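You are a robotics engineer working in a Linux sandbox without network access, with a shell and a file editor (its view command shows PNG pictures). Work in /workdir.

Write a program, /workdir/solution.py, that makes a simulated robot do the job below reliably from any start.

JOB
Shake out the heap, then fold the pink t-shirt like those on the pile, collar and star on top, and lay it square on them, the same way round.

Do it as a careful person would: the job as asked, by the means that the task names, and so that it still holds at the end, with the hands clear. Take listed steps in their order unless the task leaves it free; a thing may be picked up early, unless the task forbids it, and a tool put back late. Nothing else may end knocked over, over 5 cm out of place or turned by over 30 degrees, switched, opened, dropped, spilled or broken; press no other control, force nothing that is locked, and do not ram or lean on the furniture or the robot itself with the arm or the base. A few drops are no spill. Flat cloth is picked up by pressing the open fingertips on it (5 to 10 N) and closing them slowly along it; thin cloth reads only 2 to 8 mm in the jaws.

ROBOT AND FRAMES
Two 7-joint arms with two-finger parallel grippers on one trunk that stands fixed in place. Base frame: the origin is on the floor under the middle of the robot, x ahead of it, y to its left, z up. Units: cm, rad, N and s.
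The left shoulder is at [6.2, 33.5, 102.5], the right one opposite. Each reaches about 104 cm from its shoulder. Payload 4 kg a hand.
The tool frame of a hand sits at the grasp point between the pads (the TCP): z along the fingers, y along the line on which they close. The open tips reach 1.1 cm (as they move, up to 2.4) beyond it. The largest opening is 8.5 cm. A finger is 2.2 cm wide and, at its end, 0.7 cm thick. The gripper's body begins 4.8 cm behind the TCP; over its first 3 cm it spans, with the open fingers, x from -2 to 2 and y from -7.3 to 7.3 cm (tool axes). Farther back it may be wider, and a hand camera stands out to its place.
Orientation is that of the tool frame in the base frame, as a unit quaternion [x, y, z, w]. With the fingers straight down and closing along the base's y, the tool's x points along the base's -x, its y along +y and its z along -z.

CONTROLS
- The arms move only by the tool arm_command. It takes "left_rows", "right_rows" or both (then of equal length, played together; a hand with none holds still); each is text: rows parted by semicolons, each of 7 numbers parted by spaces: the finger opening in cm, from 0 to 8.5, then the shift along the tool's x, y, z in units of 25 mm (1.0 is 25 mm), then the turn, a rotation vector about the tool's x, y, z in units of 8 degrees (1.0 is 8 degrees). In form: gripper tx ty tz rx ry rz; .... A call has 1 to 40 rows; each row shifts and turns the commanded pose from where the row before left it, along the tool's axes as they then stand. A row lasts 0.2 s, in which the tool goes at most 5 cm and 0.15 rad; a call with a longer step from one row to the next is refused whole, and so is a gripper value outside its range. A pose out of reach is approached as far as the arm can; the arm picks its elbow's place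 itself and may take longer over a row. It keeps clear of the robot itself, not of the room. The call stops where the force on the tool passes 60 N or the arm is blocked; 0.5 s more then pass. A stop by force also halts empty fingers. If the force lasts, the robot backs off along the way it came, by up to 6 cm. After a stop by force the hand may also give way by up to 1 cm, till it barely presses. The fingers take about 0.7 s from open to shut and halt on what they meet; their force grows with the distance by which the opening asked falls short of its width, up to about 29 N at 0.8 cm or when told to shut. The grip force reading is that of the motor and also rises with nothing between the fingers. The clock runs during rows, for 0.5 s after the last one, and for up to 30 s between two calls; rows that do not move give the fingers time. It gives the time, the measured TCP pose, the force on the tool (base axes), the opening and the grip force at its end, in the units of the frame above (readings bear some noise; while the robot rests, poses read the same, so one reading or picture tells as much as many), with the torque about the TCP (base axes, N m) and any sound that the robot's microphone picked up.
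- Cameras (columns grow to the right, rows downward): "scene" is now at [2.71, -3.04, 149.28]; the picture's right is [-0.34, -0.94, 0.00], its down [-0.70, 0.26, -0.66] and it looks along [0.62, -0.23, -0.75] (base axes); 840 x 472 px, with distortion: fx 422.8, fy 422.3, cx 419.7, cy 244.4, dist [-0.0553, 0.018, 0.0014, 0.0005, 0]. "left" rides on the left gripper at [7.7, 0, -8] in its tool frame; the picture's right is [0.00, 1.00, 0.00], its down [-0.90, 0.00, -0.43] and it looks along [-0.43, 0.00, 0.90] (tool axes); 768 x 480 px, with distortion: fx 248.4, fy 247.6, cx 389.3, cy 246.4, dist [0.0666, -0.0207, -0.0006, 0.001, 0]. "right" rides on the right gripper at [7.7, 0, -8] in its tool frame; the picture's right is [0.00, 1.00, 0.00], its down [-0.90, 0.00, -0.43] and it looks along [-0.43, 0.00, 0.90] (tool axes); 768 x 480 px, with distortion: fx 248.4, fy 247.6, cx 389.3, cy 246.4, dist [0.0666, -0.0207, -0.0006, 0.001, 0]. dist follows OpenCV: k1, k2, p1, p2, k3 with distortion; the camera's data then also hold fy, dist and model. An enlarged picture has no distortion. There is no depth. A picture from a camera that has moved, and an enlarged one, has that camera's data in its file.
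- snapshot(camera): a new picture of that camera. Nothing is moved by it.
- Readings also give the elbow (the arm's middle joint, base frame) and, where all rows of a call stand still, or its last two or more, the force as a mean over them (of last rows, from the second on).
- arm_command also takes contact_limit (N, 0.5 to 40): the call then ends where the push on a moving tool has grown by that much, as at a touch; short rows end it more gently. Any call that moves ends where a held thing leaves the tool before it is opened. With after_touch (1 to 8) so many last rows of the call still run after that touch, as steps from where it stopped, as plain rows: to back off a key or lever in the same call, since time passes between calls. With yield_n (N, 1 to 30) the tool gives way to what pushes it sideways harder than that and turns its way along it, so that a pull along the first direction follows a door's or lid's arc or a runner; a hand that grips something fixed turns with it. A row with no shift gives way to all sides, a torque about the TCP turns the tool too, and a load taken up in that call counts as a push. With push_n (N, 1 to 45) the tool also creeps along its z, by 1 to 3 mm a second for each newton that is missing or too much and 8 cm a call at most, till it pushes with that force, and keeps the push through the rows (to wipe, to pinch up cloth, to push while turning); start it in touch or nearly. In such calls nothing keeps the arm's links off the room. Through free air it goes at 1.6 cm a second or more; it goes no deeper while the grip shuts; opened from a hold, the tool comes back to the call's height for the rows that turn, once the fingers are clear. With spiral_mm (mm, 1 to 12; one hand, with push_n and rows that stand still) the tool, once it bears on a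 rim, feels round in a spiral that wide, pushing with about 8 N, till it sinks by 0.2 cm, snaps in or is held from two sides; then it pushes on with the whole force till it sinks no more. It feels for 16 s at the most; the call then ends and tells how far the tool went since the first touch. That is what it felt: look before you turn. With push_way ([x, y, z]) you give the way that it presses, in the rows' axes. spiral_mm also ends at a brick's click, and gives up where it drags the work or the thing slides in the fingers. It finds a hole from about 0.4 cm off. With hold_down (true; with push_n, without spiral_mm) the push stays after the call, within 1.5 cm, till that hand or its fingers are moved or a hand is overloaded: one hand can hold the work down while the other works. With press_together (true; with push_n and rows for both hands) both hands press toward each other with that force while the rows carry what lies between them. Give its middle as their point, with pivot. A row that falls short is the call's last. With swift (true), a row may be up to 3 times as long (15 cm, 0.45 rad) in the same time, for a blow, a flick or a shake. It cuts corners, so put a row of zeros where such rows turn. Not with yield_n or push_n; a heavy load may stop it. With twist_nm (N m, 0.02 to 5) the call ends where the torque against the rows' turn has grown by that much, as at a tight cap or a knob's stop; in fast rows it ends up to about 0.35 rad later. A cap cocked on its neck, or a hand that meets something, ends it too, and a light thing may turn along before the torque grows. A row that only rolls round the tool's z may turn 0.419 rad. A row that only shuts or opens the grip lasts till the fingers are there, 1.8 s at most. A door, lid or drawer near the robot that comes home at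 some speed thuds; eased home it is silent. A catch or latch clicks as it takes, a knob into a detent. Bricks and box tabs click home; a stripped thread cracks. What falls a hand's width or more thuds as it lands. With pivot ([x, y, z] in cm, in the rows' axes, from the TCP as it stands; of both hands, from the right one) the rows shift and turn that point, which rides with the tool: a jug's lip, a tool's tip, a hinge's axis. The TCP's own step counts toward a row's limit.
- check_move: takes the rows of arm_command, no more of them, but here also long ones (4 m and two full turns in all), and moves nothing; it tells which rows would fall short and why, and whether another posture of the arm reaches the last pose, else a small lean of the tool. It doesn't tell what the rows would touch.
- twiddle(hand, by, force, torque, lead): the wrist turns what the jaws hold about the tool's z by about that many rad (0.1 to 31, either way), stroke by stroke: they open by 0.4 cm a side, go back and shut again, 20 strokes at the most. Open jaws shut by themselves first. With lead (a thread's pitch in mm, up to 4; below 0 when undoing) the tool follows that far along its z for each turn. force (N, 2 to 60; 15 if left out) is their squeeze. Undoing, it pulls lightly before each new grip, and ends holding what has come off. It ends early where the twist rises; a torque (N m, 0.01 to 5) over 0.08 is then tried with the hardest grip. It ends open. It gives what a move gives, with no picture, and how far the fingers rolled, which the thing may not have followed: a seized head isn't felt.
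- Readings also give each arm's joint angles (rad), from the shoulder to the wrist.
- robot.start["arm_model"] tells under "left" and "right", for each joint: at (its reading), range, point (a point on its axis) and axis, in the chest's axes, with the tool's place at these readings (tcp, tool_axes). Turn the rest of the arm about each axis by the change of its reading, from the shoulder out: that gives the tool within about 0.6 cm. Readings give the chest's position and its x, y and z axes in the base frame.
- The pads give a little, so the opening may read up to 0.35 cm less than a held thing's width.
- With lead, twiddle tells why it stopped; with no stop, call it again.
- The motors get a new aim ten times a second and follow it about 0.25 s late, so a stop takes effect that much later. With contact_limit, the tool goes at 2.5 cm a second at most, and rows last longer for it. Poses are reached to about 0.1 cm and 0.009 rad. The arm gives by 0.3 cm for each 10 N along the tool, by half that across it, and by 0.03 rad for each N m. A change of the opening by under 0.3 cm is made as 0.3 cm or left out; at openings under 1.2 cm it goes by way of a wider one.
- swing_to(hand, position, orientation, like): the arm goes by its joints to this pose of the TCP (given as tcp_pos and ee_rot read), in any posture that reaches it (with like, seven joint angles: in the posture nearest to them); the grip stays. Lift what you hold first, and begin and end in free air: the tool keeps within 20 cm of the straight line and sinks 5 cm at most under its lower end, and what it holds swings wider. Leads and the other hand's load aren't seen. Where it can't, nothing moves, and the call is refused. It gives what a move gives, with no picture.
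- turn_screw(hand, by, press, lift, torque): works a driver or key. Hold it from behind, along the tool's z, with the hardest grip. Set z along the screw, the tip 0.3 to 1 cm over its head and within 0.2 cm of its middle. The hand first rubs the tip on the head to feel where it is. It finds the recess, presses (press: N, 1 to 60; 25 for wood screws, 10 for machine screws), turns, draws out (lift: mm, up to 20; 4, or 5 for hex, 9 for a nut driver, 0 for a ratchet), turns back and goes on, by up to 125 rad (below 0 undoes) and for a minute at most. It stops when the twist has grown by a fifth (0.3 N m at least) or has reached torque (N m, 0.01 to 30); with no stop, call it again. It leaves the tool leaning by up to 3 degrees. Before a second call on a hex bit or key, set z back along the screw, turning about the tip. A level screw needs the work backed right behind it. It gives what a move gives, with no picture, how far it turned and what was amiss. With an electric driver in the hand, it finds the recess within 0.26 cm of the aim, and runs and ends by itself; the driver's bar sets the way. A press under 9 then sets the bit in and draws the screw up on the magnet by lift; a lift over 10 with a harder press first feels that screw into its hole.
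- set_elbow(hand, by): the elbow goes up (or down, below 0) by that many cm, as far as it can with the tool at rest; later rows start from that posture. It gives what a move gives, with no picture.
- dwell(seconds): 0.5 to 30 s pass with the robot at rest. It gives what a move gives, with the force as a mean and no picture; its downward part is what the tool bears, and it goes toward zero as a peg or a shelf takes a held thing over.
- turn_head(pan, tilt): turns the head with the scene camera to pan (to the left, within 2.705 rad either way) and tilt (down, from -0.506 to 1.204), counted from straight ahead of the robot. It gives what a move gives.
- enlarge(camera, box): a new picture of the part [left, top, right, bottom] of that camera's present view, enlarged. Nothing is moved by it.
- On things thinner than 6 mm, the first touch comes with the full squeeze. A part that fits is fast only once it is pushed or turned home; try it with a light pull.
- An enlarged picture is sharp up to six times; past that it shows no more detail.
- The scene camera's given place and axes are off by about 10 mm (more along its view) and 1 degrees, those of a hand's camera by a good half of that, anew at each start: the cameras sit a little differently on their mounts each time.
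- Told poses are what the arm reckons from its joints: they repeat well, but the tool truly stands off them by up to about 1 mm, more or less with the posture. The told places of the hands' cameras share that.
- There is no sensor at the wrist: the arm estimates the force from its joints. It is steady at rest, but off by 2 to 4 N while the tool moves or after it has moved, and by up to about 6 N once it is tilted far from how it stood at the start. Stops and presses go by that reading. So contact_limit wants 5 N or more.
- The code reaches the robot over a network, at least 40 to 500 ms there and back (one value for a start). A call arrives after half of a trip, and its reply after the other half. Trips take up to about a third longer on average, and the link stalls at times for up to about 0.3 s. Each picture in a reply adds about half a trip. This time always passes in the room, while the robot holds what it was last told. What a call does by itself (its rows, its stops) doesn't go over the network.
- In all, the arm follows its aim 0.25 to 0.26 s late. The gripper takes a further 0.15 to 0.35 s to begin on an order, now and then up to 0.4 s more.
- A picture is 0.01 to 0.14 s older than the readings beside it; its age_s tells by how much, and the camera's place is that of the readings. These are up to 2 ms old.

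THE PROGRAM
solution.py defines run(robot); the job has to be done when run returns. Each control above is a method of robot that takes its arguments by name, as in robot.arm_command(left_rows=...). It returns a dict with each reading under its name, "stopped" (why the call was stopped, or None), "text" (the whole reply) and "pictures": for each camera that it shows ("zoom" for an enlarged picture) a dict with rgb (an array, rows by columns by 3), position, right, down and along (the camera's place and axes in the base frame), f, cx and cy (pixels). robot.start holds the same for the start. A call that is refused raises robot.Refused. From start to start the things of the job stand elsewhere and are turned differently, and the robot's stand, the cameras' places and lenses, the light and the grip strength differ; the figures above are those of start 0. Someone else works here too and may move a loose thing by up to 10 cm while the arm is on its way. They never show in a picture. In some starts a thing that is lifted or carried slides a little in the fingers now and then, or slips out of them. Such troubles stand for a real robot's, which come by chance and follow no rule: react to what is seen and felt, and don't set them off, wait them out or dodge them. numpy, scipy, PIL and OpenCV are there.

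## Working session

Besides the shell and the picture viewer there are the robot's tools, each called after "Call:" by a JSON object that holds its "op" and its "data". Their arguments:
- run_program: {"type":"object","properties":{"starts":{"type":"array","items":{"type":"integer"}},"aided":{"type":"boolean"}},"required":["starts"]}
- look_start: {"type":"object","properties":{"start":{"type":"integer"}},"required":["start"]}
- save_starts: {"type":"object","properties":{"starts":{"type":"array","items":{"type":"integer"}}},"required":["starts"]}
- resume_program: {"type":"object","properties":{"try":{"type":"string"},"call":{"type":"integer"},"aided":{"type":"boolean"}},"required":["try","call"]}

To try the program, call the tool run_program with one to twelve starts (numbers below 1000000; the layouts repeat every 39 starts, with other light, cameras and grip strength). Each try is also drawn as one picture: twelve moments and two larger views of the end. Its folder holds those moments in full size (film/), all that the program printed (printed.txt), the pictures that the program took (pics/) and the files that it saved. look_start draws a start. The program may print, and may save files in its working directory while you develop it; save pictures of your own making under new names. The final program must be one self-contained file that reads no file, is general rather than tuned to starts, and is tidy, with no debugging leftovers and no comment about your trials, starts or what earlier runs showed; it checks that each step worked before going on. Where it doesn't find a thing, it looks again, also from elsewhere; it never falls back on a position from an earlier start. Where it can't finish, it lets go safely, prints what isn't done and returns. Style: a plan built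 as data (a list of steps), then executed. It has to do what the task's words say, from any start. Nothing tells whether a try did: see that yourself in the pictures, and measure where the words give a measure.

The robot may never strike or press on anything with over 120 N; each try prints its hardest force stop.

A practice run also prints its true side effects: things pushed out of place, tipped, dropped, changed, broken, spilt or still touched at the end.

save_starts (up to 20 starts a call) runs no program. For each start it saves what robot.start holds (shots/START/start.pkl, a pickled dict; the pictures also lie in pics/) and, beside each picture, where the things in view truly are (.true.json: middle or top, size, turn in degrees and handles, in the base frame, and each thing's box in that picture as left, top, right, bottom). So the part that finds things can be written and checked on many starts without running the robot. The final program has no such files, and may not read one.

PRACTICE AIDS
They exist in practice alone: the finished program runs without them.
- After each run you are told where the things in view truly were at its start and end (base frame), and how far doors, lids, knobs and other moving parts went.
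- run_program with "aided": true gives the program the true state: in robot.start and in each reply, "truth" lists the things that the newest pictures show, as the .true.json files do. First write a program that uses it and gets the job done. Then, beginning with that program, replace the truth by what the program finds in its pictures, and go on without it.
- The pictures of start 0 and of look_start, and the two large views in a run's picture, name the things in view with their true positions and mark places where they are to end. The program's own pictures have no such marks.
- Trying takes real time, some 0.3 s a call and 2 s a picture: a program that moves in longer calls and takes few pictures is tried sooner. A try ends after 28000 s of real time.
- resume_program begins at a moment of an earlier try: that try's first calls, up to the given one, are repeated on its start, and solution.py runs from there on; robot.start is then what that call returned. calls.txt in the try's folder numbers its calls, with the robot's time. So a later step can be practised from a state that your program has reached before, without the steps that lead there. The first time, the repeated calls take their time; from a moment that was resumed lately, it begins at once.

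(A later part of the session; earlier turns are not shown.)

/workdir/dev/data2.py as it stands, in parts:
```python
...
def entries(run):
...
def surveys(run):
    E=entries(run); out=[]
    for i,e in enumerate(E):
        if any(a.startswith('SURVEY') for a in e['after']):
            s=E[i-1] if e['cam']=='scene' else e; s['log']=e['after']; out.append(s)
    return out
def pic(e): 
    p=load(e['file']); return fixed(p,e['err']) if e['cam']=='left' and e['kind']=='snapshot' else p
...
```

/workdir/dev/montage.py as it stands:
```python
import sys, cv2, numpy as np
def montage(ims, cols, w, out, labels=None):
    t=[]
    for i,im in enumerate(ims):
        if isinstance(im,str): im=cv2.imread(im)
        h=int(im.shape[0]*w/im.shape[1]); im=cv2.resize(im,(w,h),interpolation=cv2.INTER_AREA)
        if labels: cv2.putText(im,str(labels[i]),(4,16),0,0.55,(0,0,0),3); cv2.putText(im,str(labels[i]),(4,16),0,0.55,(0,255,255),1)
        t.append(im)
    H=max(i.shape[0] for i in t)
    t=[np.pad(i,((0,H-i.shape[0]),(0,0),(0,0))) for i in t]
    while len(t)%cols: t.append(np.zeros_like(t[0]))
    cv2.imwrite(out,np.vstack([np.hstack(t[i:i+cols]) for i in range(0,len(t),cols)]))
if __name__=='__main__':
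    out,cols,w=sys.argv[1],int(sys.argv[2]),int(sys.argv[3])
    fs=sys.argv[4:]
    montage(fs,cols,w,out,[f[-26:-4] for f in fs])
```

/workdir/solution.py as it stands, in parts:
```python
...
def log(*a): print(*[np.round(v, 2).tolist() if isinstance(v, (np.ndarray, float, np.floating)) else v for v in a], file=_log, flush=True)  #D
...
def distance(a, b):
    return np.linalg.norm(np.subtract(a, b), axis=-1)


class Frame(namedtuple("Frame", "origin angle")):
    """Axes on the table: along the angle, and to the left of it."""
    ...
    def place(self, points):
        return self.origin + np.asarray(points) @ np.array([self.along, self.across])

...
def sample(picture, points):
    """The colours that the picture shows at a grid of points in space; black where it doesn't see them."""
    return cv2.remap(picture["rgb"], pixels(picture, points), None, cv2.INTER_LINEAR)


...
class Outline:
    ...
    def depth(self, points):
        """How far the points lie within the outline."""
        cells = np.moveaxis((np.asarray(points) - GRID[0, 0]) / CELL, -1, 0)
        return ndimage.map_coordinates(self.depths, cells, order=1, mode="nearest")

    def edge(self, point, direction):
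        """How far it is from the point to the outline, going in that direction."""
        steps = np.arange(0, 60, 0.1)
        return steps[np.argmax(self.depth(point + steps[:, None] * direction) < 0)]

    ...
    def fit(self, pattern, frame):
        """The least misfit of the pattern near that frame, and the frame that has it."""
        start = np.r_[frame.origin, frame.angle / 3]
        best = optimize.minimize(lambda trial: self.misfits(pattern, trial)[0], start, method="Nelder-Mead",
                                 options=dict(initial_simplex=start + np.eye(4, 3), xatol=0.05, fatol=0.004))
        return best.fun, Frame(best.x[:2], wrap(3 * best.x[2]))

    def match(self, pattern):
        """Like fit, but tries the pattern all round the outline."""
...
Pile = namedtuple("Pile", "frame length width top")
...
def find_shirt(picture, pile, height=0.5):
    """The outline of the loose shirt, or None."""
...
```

View /workdir/view/a.png

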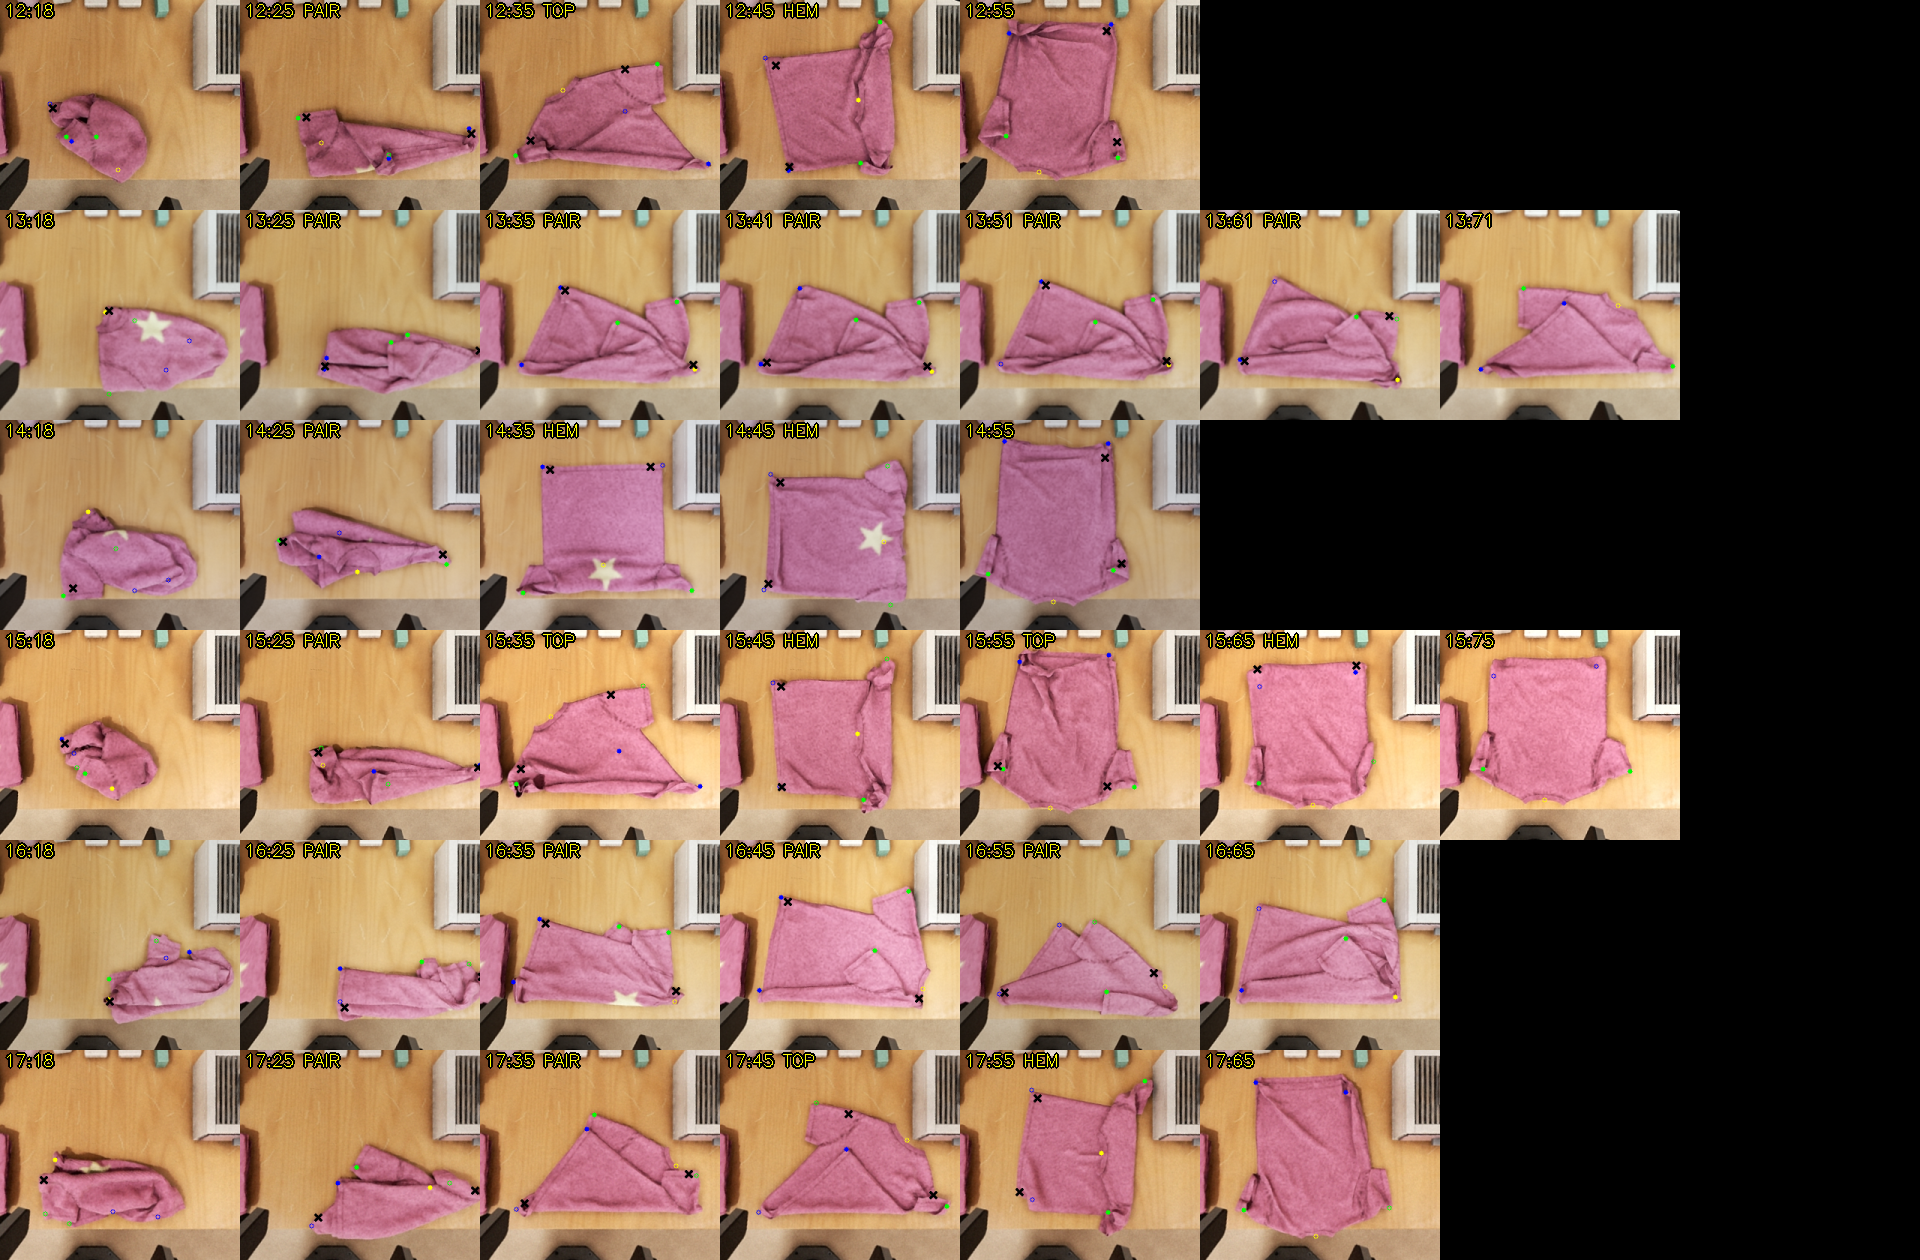

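View /workdir/view/b.png

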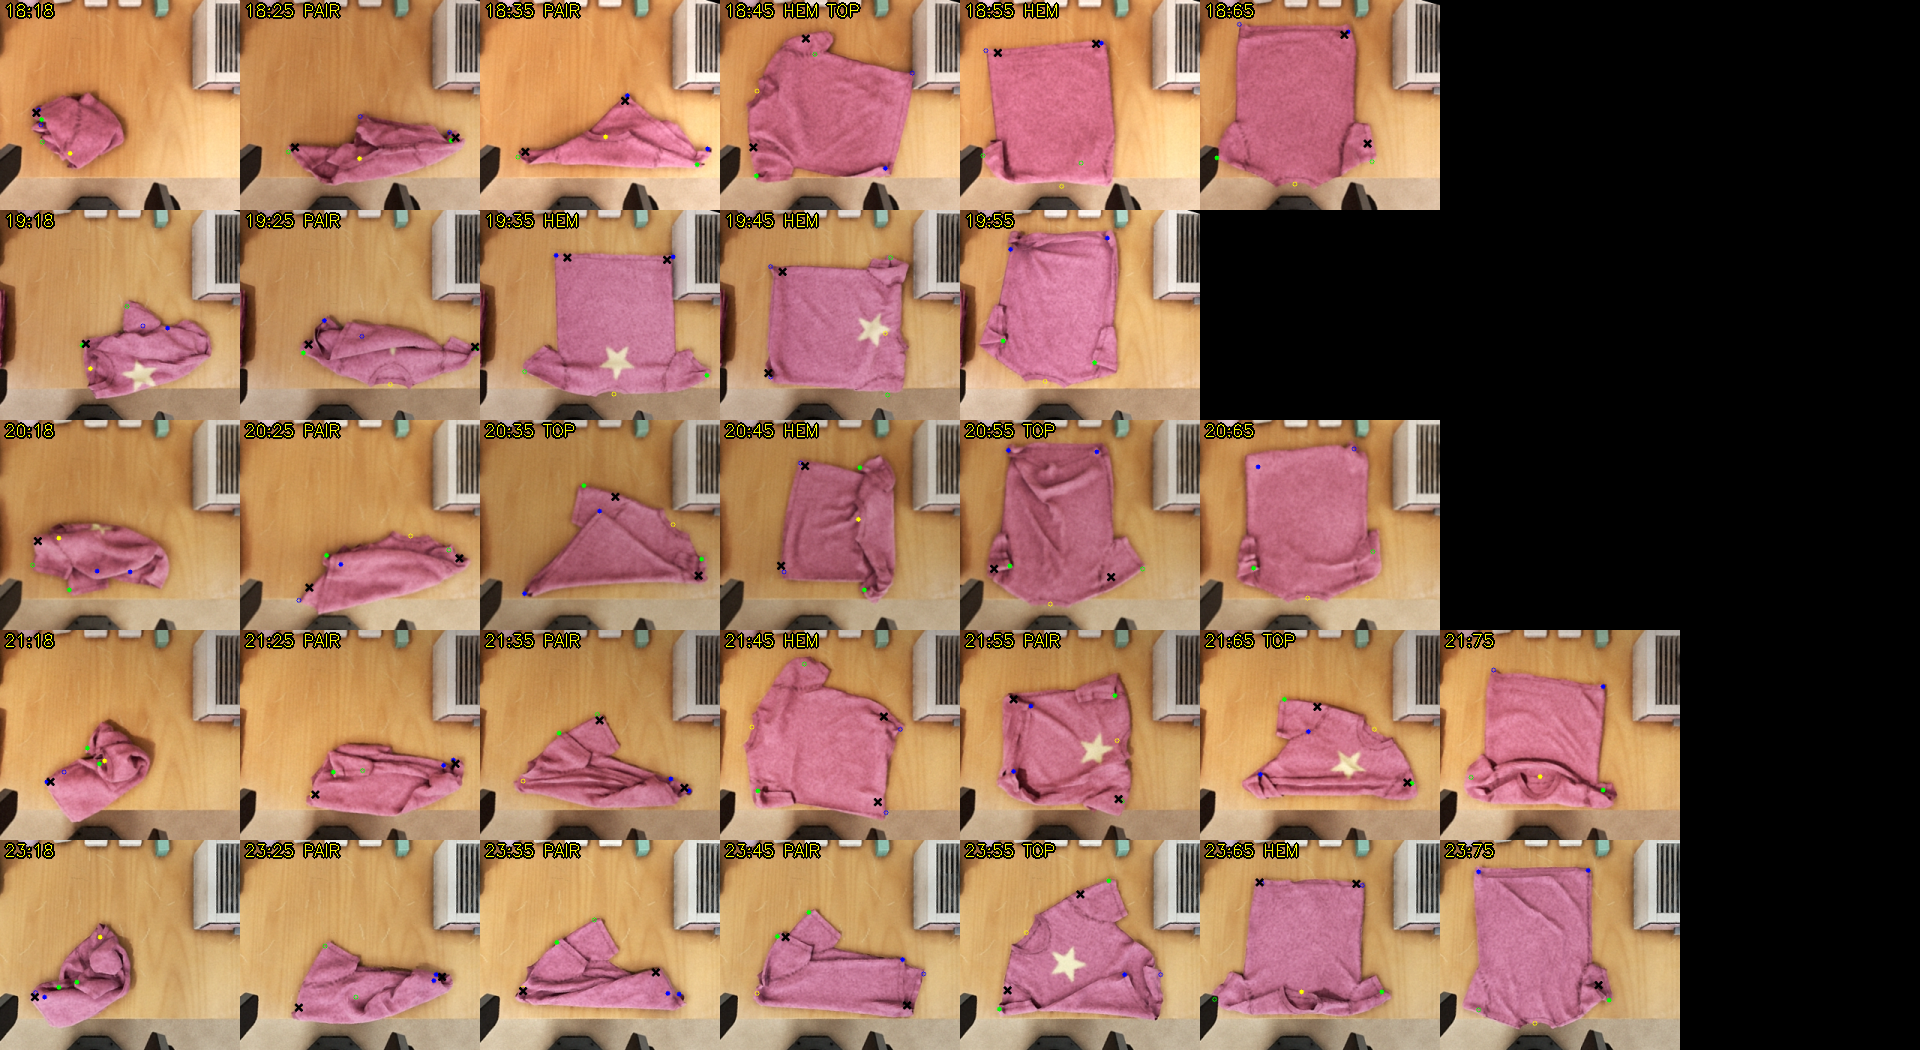

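```bash
cd /workdir; for n in 12 14 15 17 19 20 21; do echo == $n; grep -E "^(PINCH|HEM|TOP|PAIR|SPAN|HANG|FLAT|STEP|TROUBLE|SINGLE)" runs/006_start$n/log.txt | sed -n '/STEP spread/,/STEP fold/p' | tr -d ",'" | cut -c1-130 | tail -n 16 | grep -v "^STEP"; done | cut -c1-125
```

```text
== 12
PAIR 44.23
PINCH {left: ([66.8 4.3] [0.17 -0.03 -0.98] -11) right: ([62.3 -39.6] [0.17 -0.02 -0.98] -6)}
SPAN 49.84
HANG 33.75 True
FLAT? 2.0 [54.67 -8.71] 174.58 top 16.71 sleeves -21.59 30.24 covered -15.08 star False
TOP 0.55 0.62
PINCH {left: ([60.6 8.6] [0.14 0.1 -0.98] 35) right: ([79.5 -16.7] [0.15 0.08 -0.98] 28)}
SPAN 32.67
HANG 42.5 False
FLAT? 0.37 [66.37 6.96] 102.09 top 9.63 sleeves -19.8 20.45 covered -6.87 star False
HEM 0.37 1.24
PINCH {left: ([80.4 7.2] [0.22 -0.26 -0.94] -49) right: ([53.6 3.6] [-0.02 0.17 -0.98] 97)}
SPAN 26.82
HANG 43.0 False
FLAT? 0.81 [92.0 -4.44] -0.67 top 2.49 sleeves -17.98 21.33 covered 1.23 star False
== 14
PAIR 42.89
PINCH {left: ([65.6 10.6] [0.17 -0.02 -0.98] -6) right: ([62.1 -32.0] [0.17 0.0 -0.98] 2)}
SPAN 43.24
HANG 36.75 False
FLAT? 0.85 [86.03 -9.65] 1.66 top 10.04 sleeves -24.14 22.87 covered -2.86 star False
HEM 0.85 1.65
PINCH {left: ([84.7 3.4] [0.5 -0.05 -0.87] -6) right: ([85.4 -23.4] [0.46 -0.19 -0.87] -22)}
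SPAN 25.33
HANG 47.0 True
FLAT? 0.47 [67.57 9.24] 87.37 top 6.91 sleeves -21.23 16.64 covered -0.6 star True
HEM 0.47 1.46
PINCH {left: ([81.2 5.9] [0.21 -0.45 -0.87] -65) right: ([54.3 9.1] [0.01 0.17 -0.98] 86)}
SPAN 25.41
HANG 44.0 False
FLAT? 0.59 [91.38 -4.33] -3.77 top 1.78 sleeves -20.95 20.07 covered 2.65 star False
== 15
FLAT? 0.46 [68.97 7.43] 93.79 top 11.34 sleeves -19.03 21.06 covered -5.92 star False
HEM 0.46 1.67
PINCH {left: ([82.9 5.8] [0.32 -0.38 -0.87] -50) right: ([56.1 5.6] [-0.02 0.17 -0.98] 97)}
SPAN 23.42
HANG 38.75 False
FLAT? 1.96 [91.96 -6.74] -3.13 top 1.84 sleeves -20.42 19.03 covered 1.38 star False
TOP 0.88 0.33
PINCH {left: ([61.8 11.9] [0.17 -0.02 -0.98] -7) right: ([56.3 -17.2] [0.17 -0.03 -0.98] -11)}
SPAN 27.11
HANG 27.0 False
FLAT? 0.39 [88.87 -6.44] 2.23 top 5.92 sleeves -16.72 17.88 covered -2.04 star False
HEM 0.39 1.08
PINCH {left: ([87.5 6.7] [0.5 -0.03 -0.87] -3) right: ([88.4 -19.6] [0.49 0.08 -0.87] 10)}
SPAN 25.02
HANG 35.0 False
FLAT? 0.44 [90.38 -6.82] 0.04 top 5.87 sleeves -21.91 20.34 covered -1.3 star False
== 17
FLAT? 1.98 [54.97 -14.23] 179.35 top 18.78 sleeves -26.23 22.76 covered -16.34 star False
PAIR 44.72
PINCH {left: ([57.1 10.1] [0.17 0.01 -0.98] 5) right: ([65.0 -33.7] [0.17 0.04 -0.98] 15)}
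SPAN 48.61
HANG 27.5 True
FLAT? 1.83 [54.64 -18.61] -179.94 top 15.37 sleeves -30.11 20.39 covered -14.25 star False
TOP 0.36 1.02
PINCH {left: ([80.9 -12.2] [0.4 -0.41 -0.82] -46) right: ([59.3 -34.8] [0.12 -0.12 -0.98] -46)}
SPAN 31.93
HANG 40.0 False
FLAT? 0.73 [71.56 5.72] 81.65 top 11.93 sleeves -23.25 19.27 covered -6.44 star False
HEM 0.73 2.13
PINCH {left: ([85.1 1.3] [0.35 -0.45 -0.82] -52) right: ([60.2 6.1] [0.03 0.17 -0.98] 81)}
SPAN 24.41
HANG 44.5 False
FLAT? 1.76 [90.63 -7.05] 0.04 top 1.87 sleeves -21.92 19.58 covered 1.7 star False
== 19
FLAT? 3.03 [67.23 -14.62] -9.92 top 28.19 sleeves -28.45 19.29 covered -15.97 star False
PAIR 44.25
PINCH {left: ([62.1 3.8] [0.17 0.0 -0.98] 2) right: ([61.6 -40.6] [0.17 -0.02 -0.98] -7)}
SPAN 46.6
HANG 30.0 False
FLAT? 0.51 [86.17 -14.03] -1.02 top 6.72 sleeves -25.78 24.01 covered 0.05 star True
HEM 0.51 8.04
PINCH {left: ([85.2 -1.3] [0.45 -0.36 -0.82] -39) right: ([84.7 -27.9] [0.36 -0.53 -0.77] -55)}
SPAN 26.83
HANG 42.0 True
FLAT? 0.63 [67.79 9.02] 86.27 top 7.37 sleeves -20.01 16.31 covered -1.81 star True
HEM 0.63 1.46
PINCH {left: ([81.4 5.4] [0.21 -0.45 -0.87] -65) right: ([54.6 9.1] [0.01 0.17 -0.98] 86)}
SPAN 25.26
HANG 39.75 False
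FLAT? 0.84 [91.99 -4.58] 1.34 top 3.23 sleeves -15.22 22.02 covered 0.73 star False
== 20
FLAT? 2.03 [54.7 -19.08] -177.97 top 18.46 sleeves -29.16 19.32 covered -17.53 star False
TOP 0.73 0.85
PINCH {left: ([77.6 -14.0] [0.33 -0.37 -0.87] -48) right: ([56.5 -36.3] [0.12 -0.13 -0.98] -47)}
SPAN 31.23
HANG 38.25 False
FLAT? 0.6 [72.35 4.12] 79.92 top 13.98 sleeves -20.21 18.7 covered -9.79 star False
HEM 0.6 2.46
PINCH {left: ([85.8 -0.7] [0.39 -0.51 -0.77] -53) right: ([59.2 5.8] [0.03 0.17 -0.98] 81)}
SPAN 25.44
HANG 40.25 False
FLAT? 1.7 [91.62 -4.13] 0.03 top 1.13 sleeves -22.6 18.65 covered 2.23 star False
TOP 0.5 0.36
PINCH {left: ([58.3 12.9] [0.17 -0.02 -0.98] -7) right: ([56.1 -18.2] [0.17 0.01 -0.98] 2)}
SPAN 33.38
HANG 29.25 False
FLAT? 0.85 [90.47 -5.06] 5.69 top 3.31 sleeves -17.96 20.4 covered 0.74 star False
== 21
FLAT? 0.92 [62.55 -23.29] -101.08 top 5.49 sleeves -18.32 23.48 covered -0.71 star False
HEM 0.92 0.84
PINCH {left: ([52.2 -20.1] [-0.01 -0.17 -0.98] -94) right: ([74.9 -21.7] [0.04 0.34 -0.94] 84)}
SPAN 24.73
HANG 33.75 True
FLAT? 1.06 [66.46 10.4] 91.07 top 10.74 sleeves -19.24 18.28 covered -3.61 star True
PAIR 38.2
PINCH {left: ([79.4 7.7] [0.28 -0.19 -0.94] -34) right: ([53.0 -20.2] [0.13 -0.12 -0.98] -43)}
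SPAN 44.18
HANG 22.25 False
FLAT? 2.13 [54.04 -14.83] 179.25 top 19.42 sleeves -25.62 20.92 covered -16.26 star True
TOP 0.67 0.87
PINCH {left: ([77.4 -9.2] [0.35 -0.36 -0.87] -46) right: ([57.3 -33.3] [0.13 -0.12 -0.98] -44)}
SPAN 30.56
HANG 38.5 True
FLAT? 0.46 [85.14 -6.94] -7.18 top 9.72 sleeves -21.6 18.74 covered -3.69 star False
```

```bash
cd /workdir; for r in runs/005_* runs/006_*; do grep -HE "TROUBLE|left the tool|slip" $r/log.txt $r/printed.txt 2>/dev/null | cut -c6-190 | head -4; done; echo; for r in runs/006_*; do echo $r $(grep -E "^HANG" $r/log.txt | awk '{printf "%s ",$2}') "|" $(grep -E "^SPAN" $r/log.txt | awk '{printf "%s ",$2}'); done; python - <<'E'
import sys; sys.path.insert(0,'/workdir/dev')
from data2 import *
for r in sorted(glob.glob('/workdir/runs/006_*')):
    E=[e for e in entries(r) if 'C' in e]
    print(r[-2:],[ (e['call'],np.round(e['N'][:2]-E[0]['N'][:2],1).tolist()) for e in E[:9] if np.abs(e['N'][:2]-E[0]['N'][:2]).max()>.3][:2])
E
```

```text
005_start10/log.txt:#22 t=46.7 real=122 stopped in row 15 (left hand): the held thing left the tool; the commanded pose is now the measured one l:[62.49, -6.12, 134.27] g0.0 F[-4.2, 2.2
005_start2/log.txt:#22 t=56.0 real=130 stopped in row 13 (left hand): the held thing left the tool; the commanded pose is now the measured one l:[63.52, -7.87, 120.26] g0.0 F[0.8, -1.4,
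005_start5/log.txt:#30 t=55.9 real=50 stopped in row 7 (right hand): the held thing left the tool; the commanded pose is now the measured one l:[63.97, 7.41, 112.52] g0.29 F[-1.0, 0.0, 
006_start13/log.txt:TROUBLE spread the shirt face down a hand has no cloth in it
006_start18/log.txt:TROUBLE fold the hem to the collar a hand has no cloth in it
006_start22/log.txt:TROUBLE find the pile an arm stopped on its way, or the cloth slipped
006_start22/log.txt:TROUBLE find the pile an arm stopped on its way, or the cloth slipped
006_start22/log.txt:TROUBLE find the pile an arm stopped on its way, or the cloth slipped
006_start22/log.txt:TROUBLE find the pile an arm stopped on its way, or the cloth slipped

runs/006_start12 22.25 55.5 33.75 42.5 43.0 | 49.84 32.67 26.82
runs/006_start13 40.25 52.5 23.75 24.0 33.0 32.0 | 45.93 44.82 39.93 49.93
runs/006_start14 38.75 43.75 36.75 47.0 44.0 | 43.24 25.33 25.41
runs/006_start15 20.75 49.25 29.75 39.0 38.75 27.0 35.0 | 46.38 30.6 23.42 27.11 25.02
runs/006_start16 40.0 48.75 19.5 31.5 24.75 30.0 | 40.2 40.79 46.2 41.52
runs/006_start17 29.75 55.25 25.0 27.5 40.0 44.5 | 45.87 48.61 31.93 24.41
runs/006_start18 24.75 54.0 17.0 43.25 38.75 45.25 | 46.9 31.97 28.75 25.94
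runs/006_start19 42.0 53.25 30.0 42.0 39.75 | 46.6 26.83 25.26
runs/006_start20 32.25 49.25 22.25 38.25 40.25 29.25 | 47.31 31.23 25.44 33.38
runs/006_start21 29.5 46.5 17.0 43.25 33.75 22.25 38.5 | 42.06 32.13 24.73 44.18 30.56
runs/006_start22 |
runs/006_start23 28.0 51.0 23.75 27.0 36.25 39.0 43.25 | 40.94 37.13 40.91 31.97 27.24
12 [(16, [2.3, 14.9]), (18, [-0.6, 15.9])]
13 [(16, [0.6, 22.2]), (18, [-0.5, 23.7])]
14 [(16, [1.1, 20.9]), (18, [4.1, 31.3])]
15 [(16, [3.7, 16.2]), (18, [1.6, 14.5])]
16 [(16, [-4.4, 17.5]), (18, [-10.1, 11.1])]
17 [(16, [6.2, 24.5]), (18, [6.2, 42.9])]
18 [(16, [4.7, 11.5]), (18, [0.9, 22.9])]
19 [(16, [-3.7, 18.5]), (18, [-10.8, 16.1])]
20 [(16, [10.1, 26.0]), (18, [7.3, 41.2])]
21 [(14, [-0.4, 0.4]), (16, [-4.1, 21.4])]
22 []
23 [(14, [-0.1, 1.2]), (16, [-5.4, 27.1])]
```

```bash
cd /workdir; python - <<'E'
import sys; sys.path.insert(0,'/workdir/dev')
from data2 import *
ims=[];lab=[]
for n in (12,13,15,18,20,21):
    for e in entries(f'/workdir/runs/006_start{n}'):
        h=[a for a in e['after'] if a.startswith('HANG')]
        if h:
            low=min(e['C'][:,2].min(),e['N'][2])
            ims.append(cv2.imread(e['file'])[20:380,240:600]); lab.append(f"{n}:{e['call']} {h[0][5:10]} /{e['top']-low:.0f}")
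montage(ims,8,240,'/workdir/view/a.png',lab)
E
```

```text
(no output)
```

View /workdir/view/a.png

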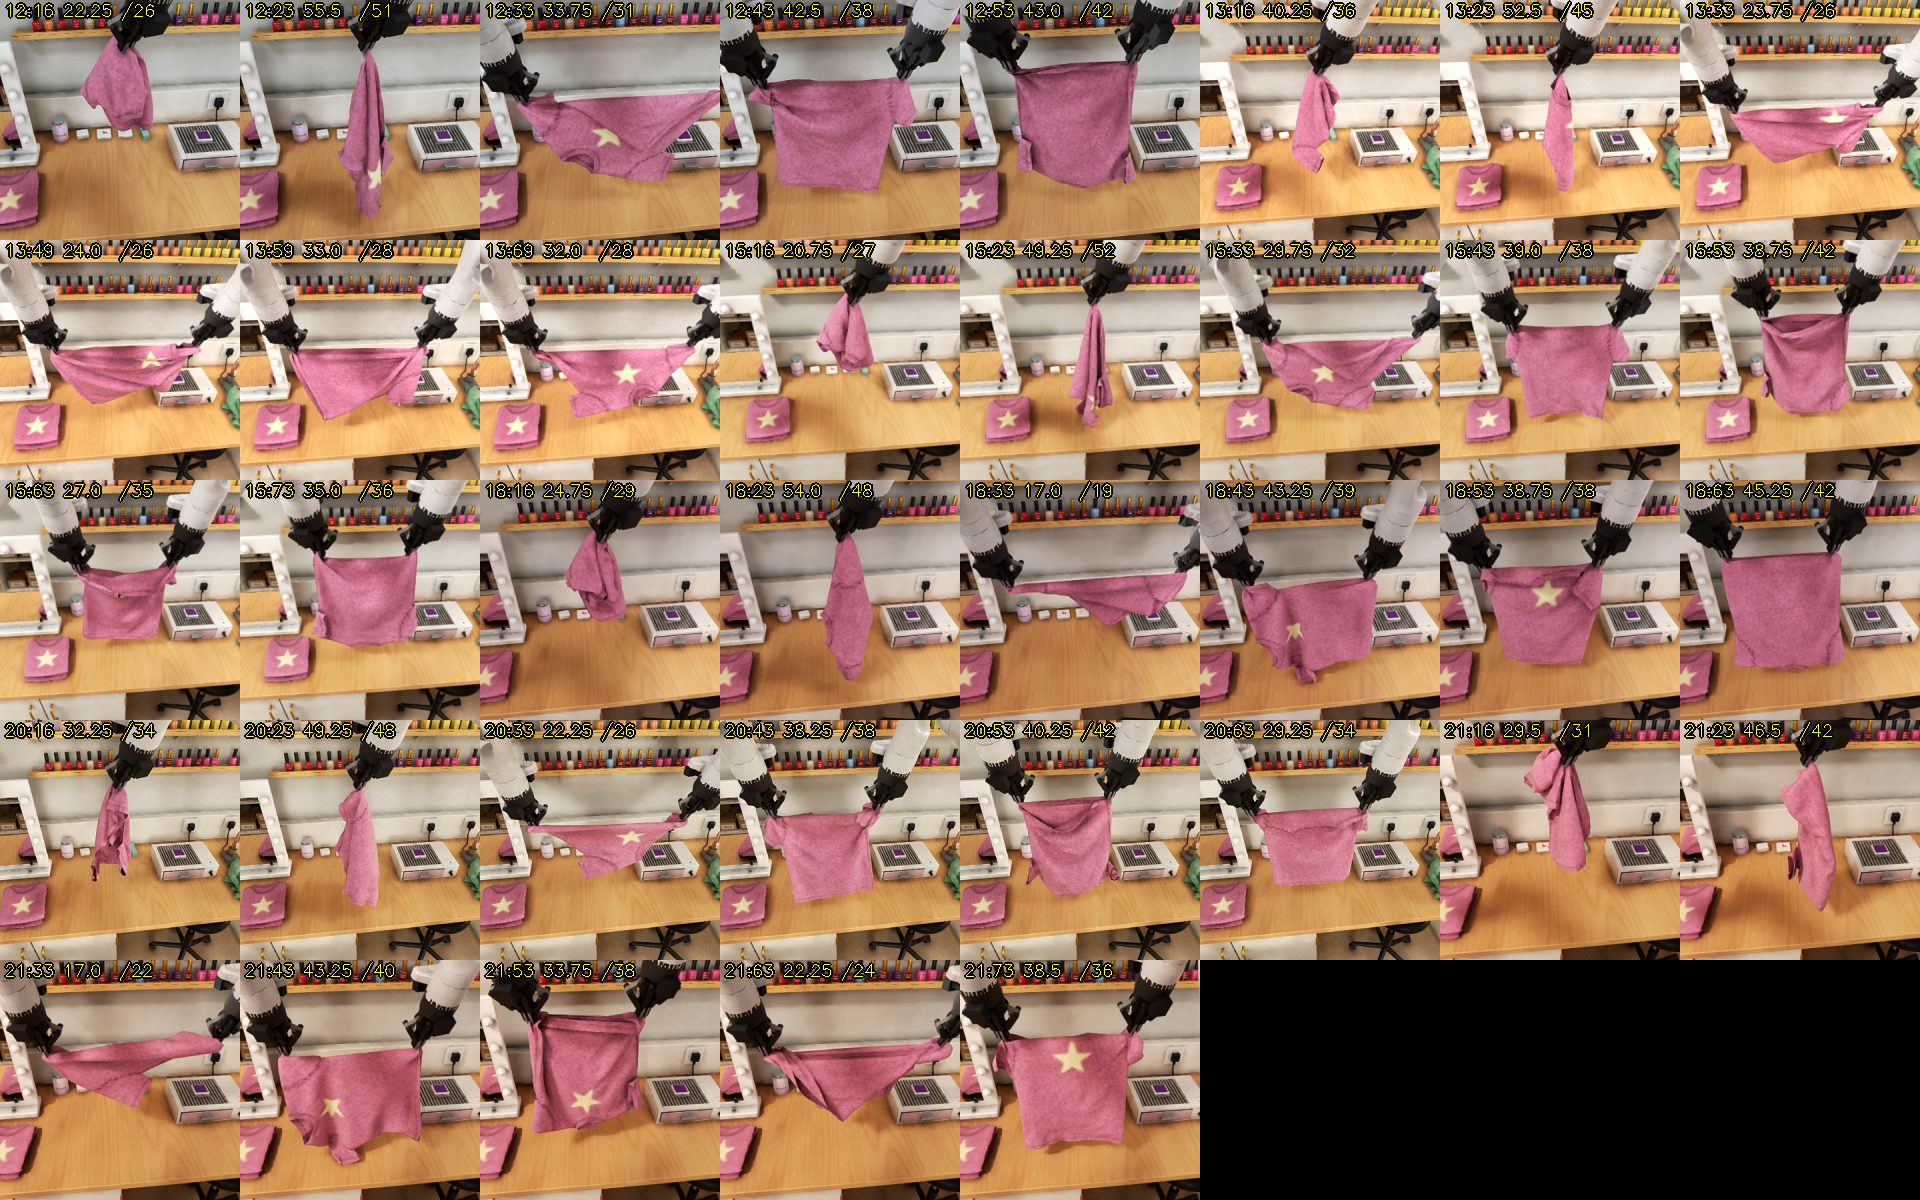

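```bash
cd /workdir; cat > /tmp/w.py <<'E'
import sys; sys.path.insert(0,'/workdir/dev')
from data2 import *
import solution as S
ims=[];lab=[]
for n,calls in ((12,[55]),(14,[55]),(15,[55,65,75]),(17,[65]),(18,[65]),(19,[55]),(20,[55,65]),(23,[75]),(21,[55])):
    run=f'/workdir/runs/006_start{n}'
    pl=[l for l in open(run+'/log.txt') if l.startswith('pile')][0]
    o=json.loads(pl[5:pl.index(']')+1]); r=pl[pl.index(']')+1:].split()
    pile=S.Pile(S.Frame(np.array(o),float(r[0])),float(r[1]),float(r[2]),float(r[3]))
    for e in surveys(run):
        if e['call'] in calls:
            p=pic(e); sh=S.find_shirt(p,pile); m,F=sh.match(S.HEM)
            D,V=np.meshgrid(np.arange(50,-4,-.25),np.arange(26,-26,-.25),indexing='ij')
            P=F.place(np.dstack([D,V])); im=S.sample(p,np.dstack([P,np.full_like(D,77.5)]))
            g=np.log(cv2.GaussianBlur(im.astype(np.float32).mean(2),(0,0),1)+5)
            dev=g-cv2.GaussianBlur(g,(0,0),6)
            k=(D>20)&(D<41.5)&(sh.depth(P)>2.5)
            wid=[sum(sh.edge(F.place((d,0)),s*F.across) for s in (1,-1)) for d in (25,33,38,42)]
            nm,NF=sh.fit(S.NECK,F)
            print(n,e['call'],'misfit %.2f neck %.2f len %.1f'%(m,nm,S.distance(NF.origin,F.place((44.5,0)))),'rough %.3f dark %.3f'%(dev[k].std(),(dev[k]<-.1).mean()),np.round(wid,1))
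            v=im[:,:,::-1].copy(); v[k&(dev<-.1)]=(0,255,0)
            ims.append(v); lab.append(f'{n}:{e["call"]}')
montage(ims,6,320,'/workdir/view/a.png',lab)
E
python /tmp/w.py
```

```text
12 55 misfit 0.81 neck 0.33 len 41.5 rough 0.072 dark 0.056 [30.8 30.1 29.4 28.4]
14 55 misfit 0.59 neck 0.29 len 43.2 rough 0.045 dark 0.033 [31.8 31.1 30.7 30.2]
15 55 misfit 1.96 neck 0.68 len 42.3 rough 0.079 dark 0.070 [29.6 28.6 26.9 25.6]
15 65 misfit 0.38 neck 7.50 len 43.5 rough 0.050 dark 0.025 [30.6 30.6 31.3 31.8]
15 75 misfit 0.43 neck 0.26 len 38.8 rough 0.037 dark 0.009 [32.5 31.4 31.3 31.1]
17 65 misfit 1.75 neck 0.74 len 42.9 rough 0.058 dark 0.063 [29.9 29.  27.6 26.2]
18 65 misfit 0.52 neck 0.23 len 43.2 rough 0.029 dark 0.001 [31.6 31.8 32.1 30.4]
19 55 misfit 0.83 neck 1.47 len 41.2 rough 0.054 dark 0.042 [32.6 30.5 29.1 28.6]
20 55 misfit 1.69 neck 0.76 len 43.6 rough 0.097 dark 0.110 [29.1 28.6 27.8 26.6]
20 65 misfit 0.85 neck 0.31 len 41.1 rough 0.028 dark 0.004 [32.2 32.6 33.  31.6]
23 75 misfit 0.34 neck 0.65 len 43.5 rough 0.057 dark 0.046 [30.6 31.1 31.4 31.3]
21 55 misfit 1.06 neck 1.82 len 35.4 rough 0.139 dark 0.133 [30.4 30.6 29.4 27.9]
```

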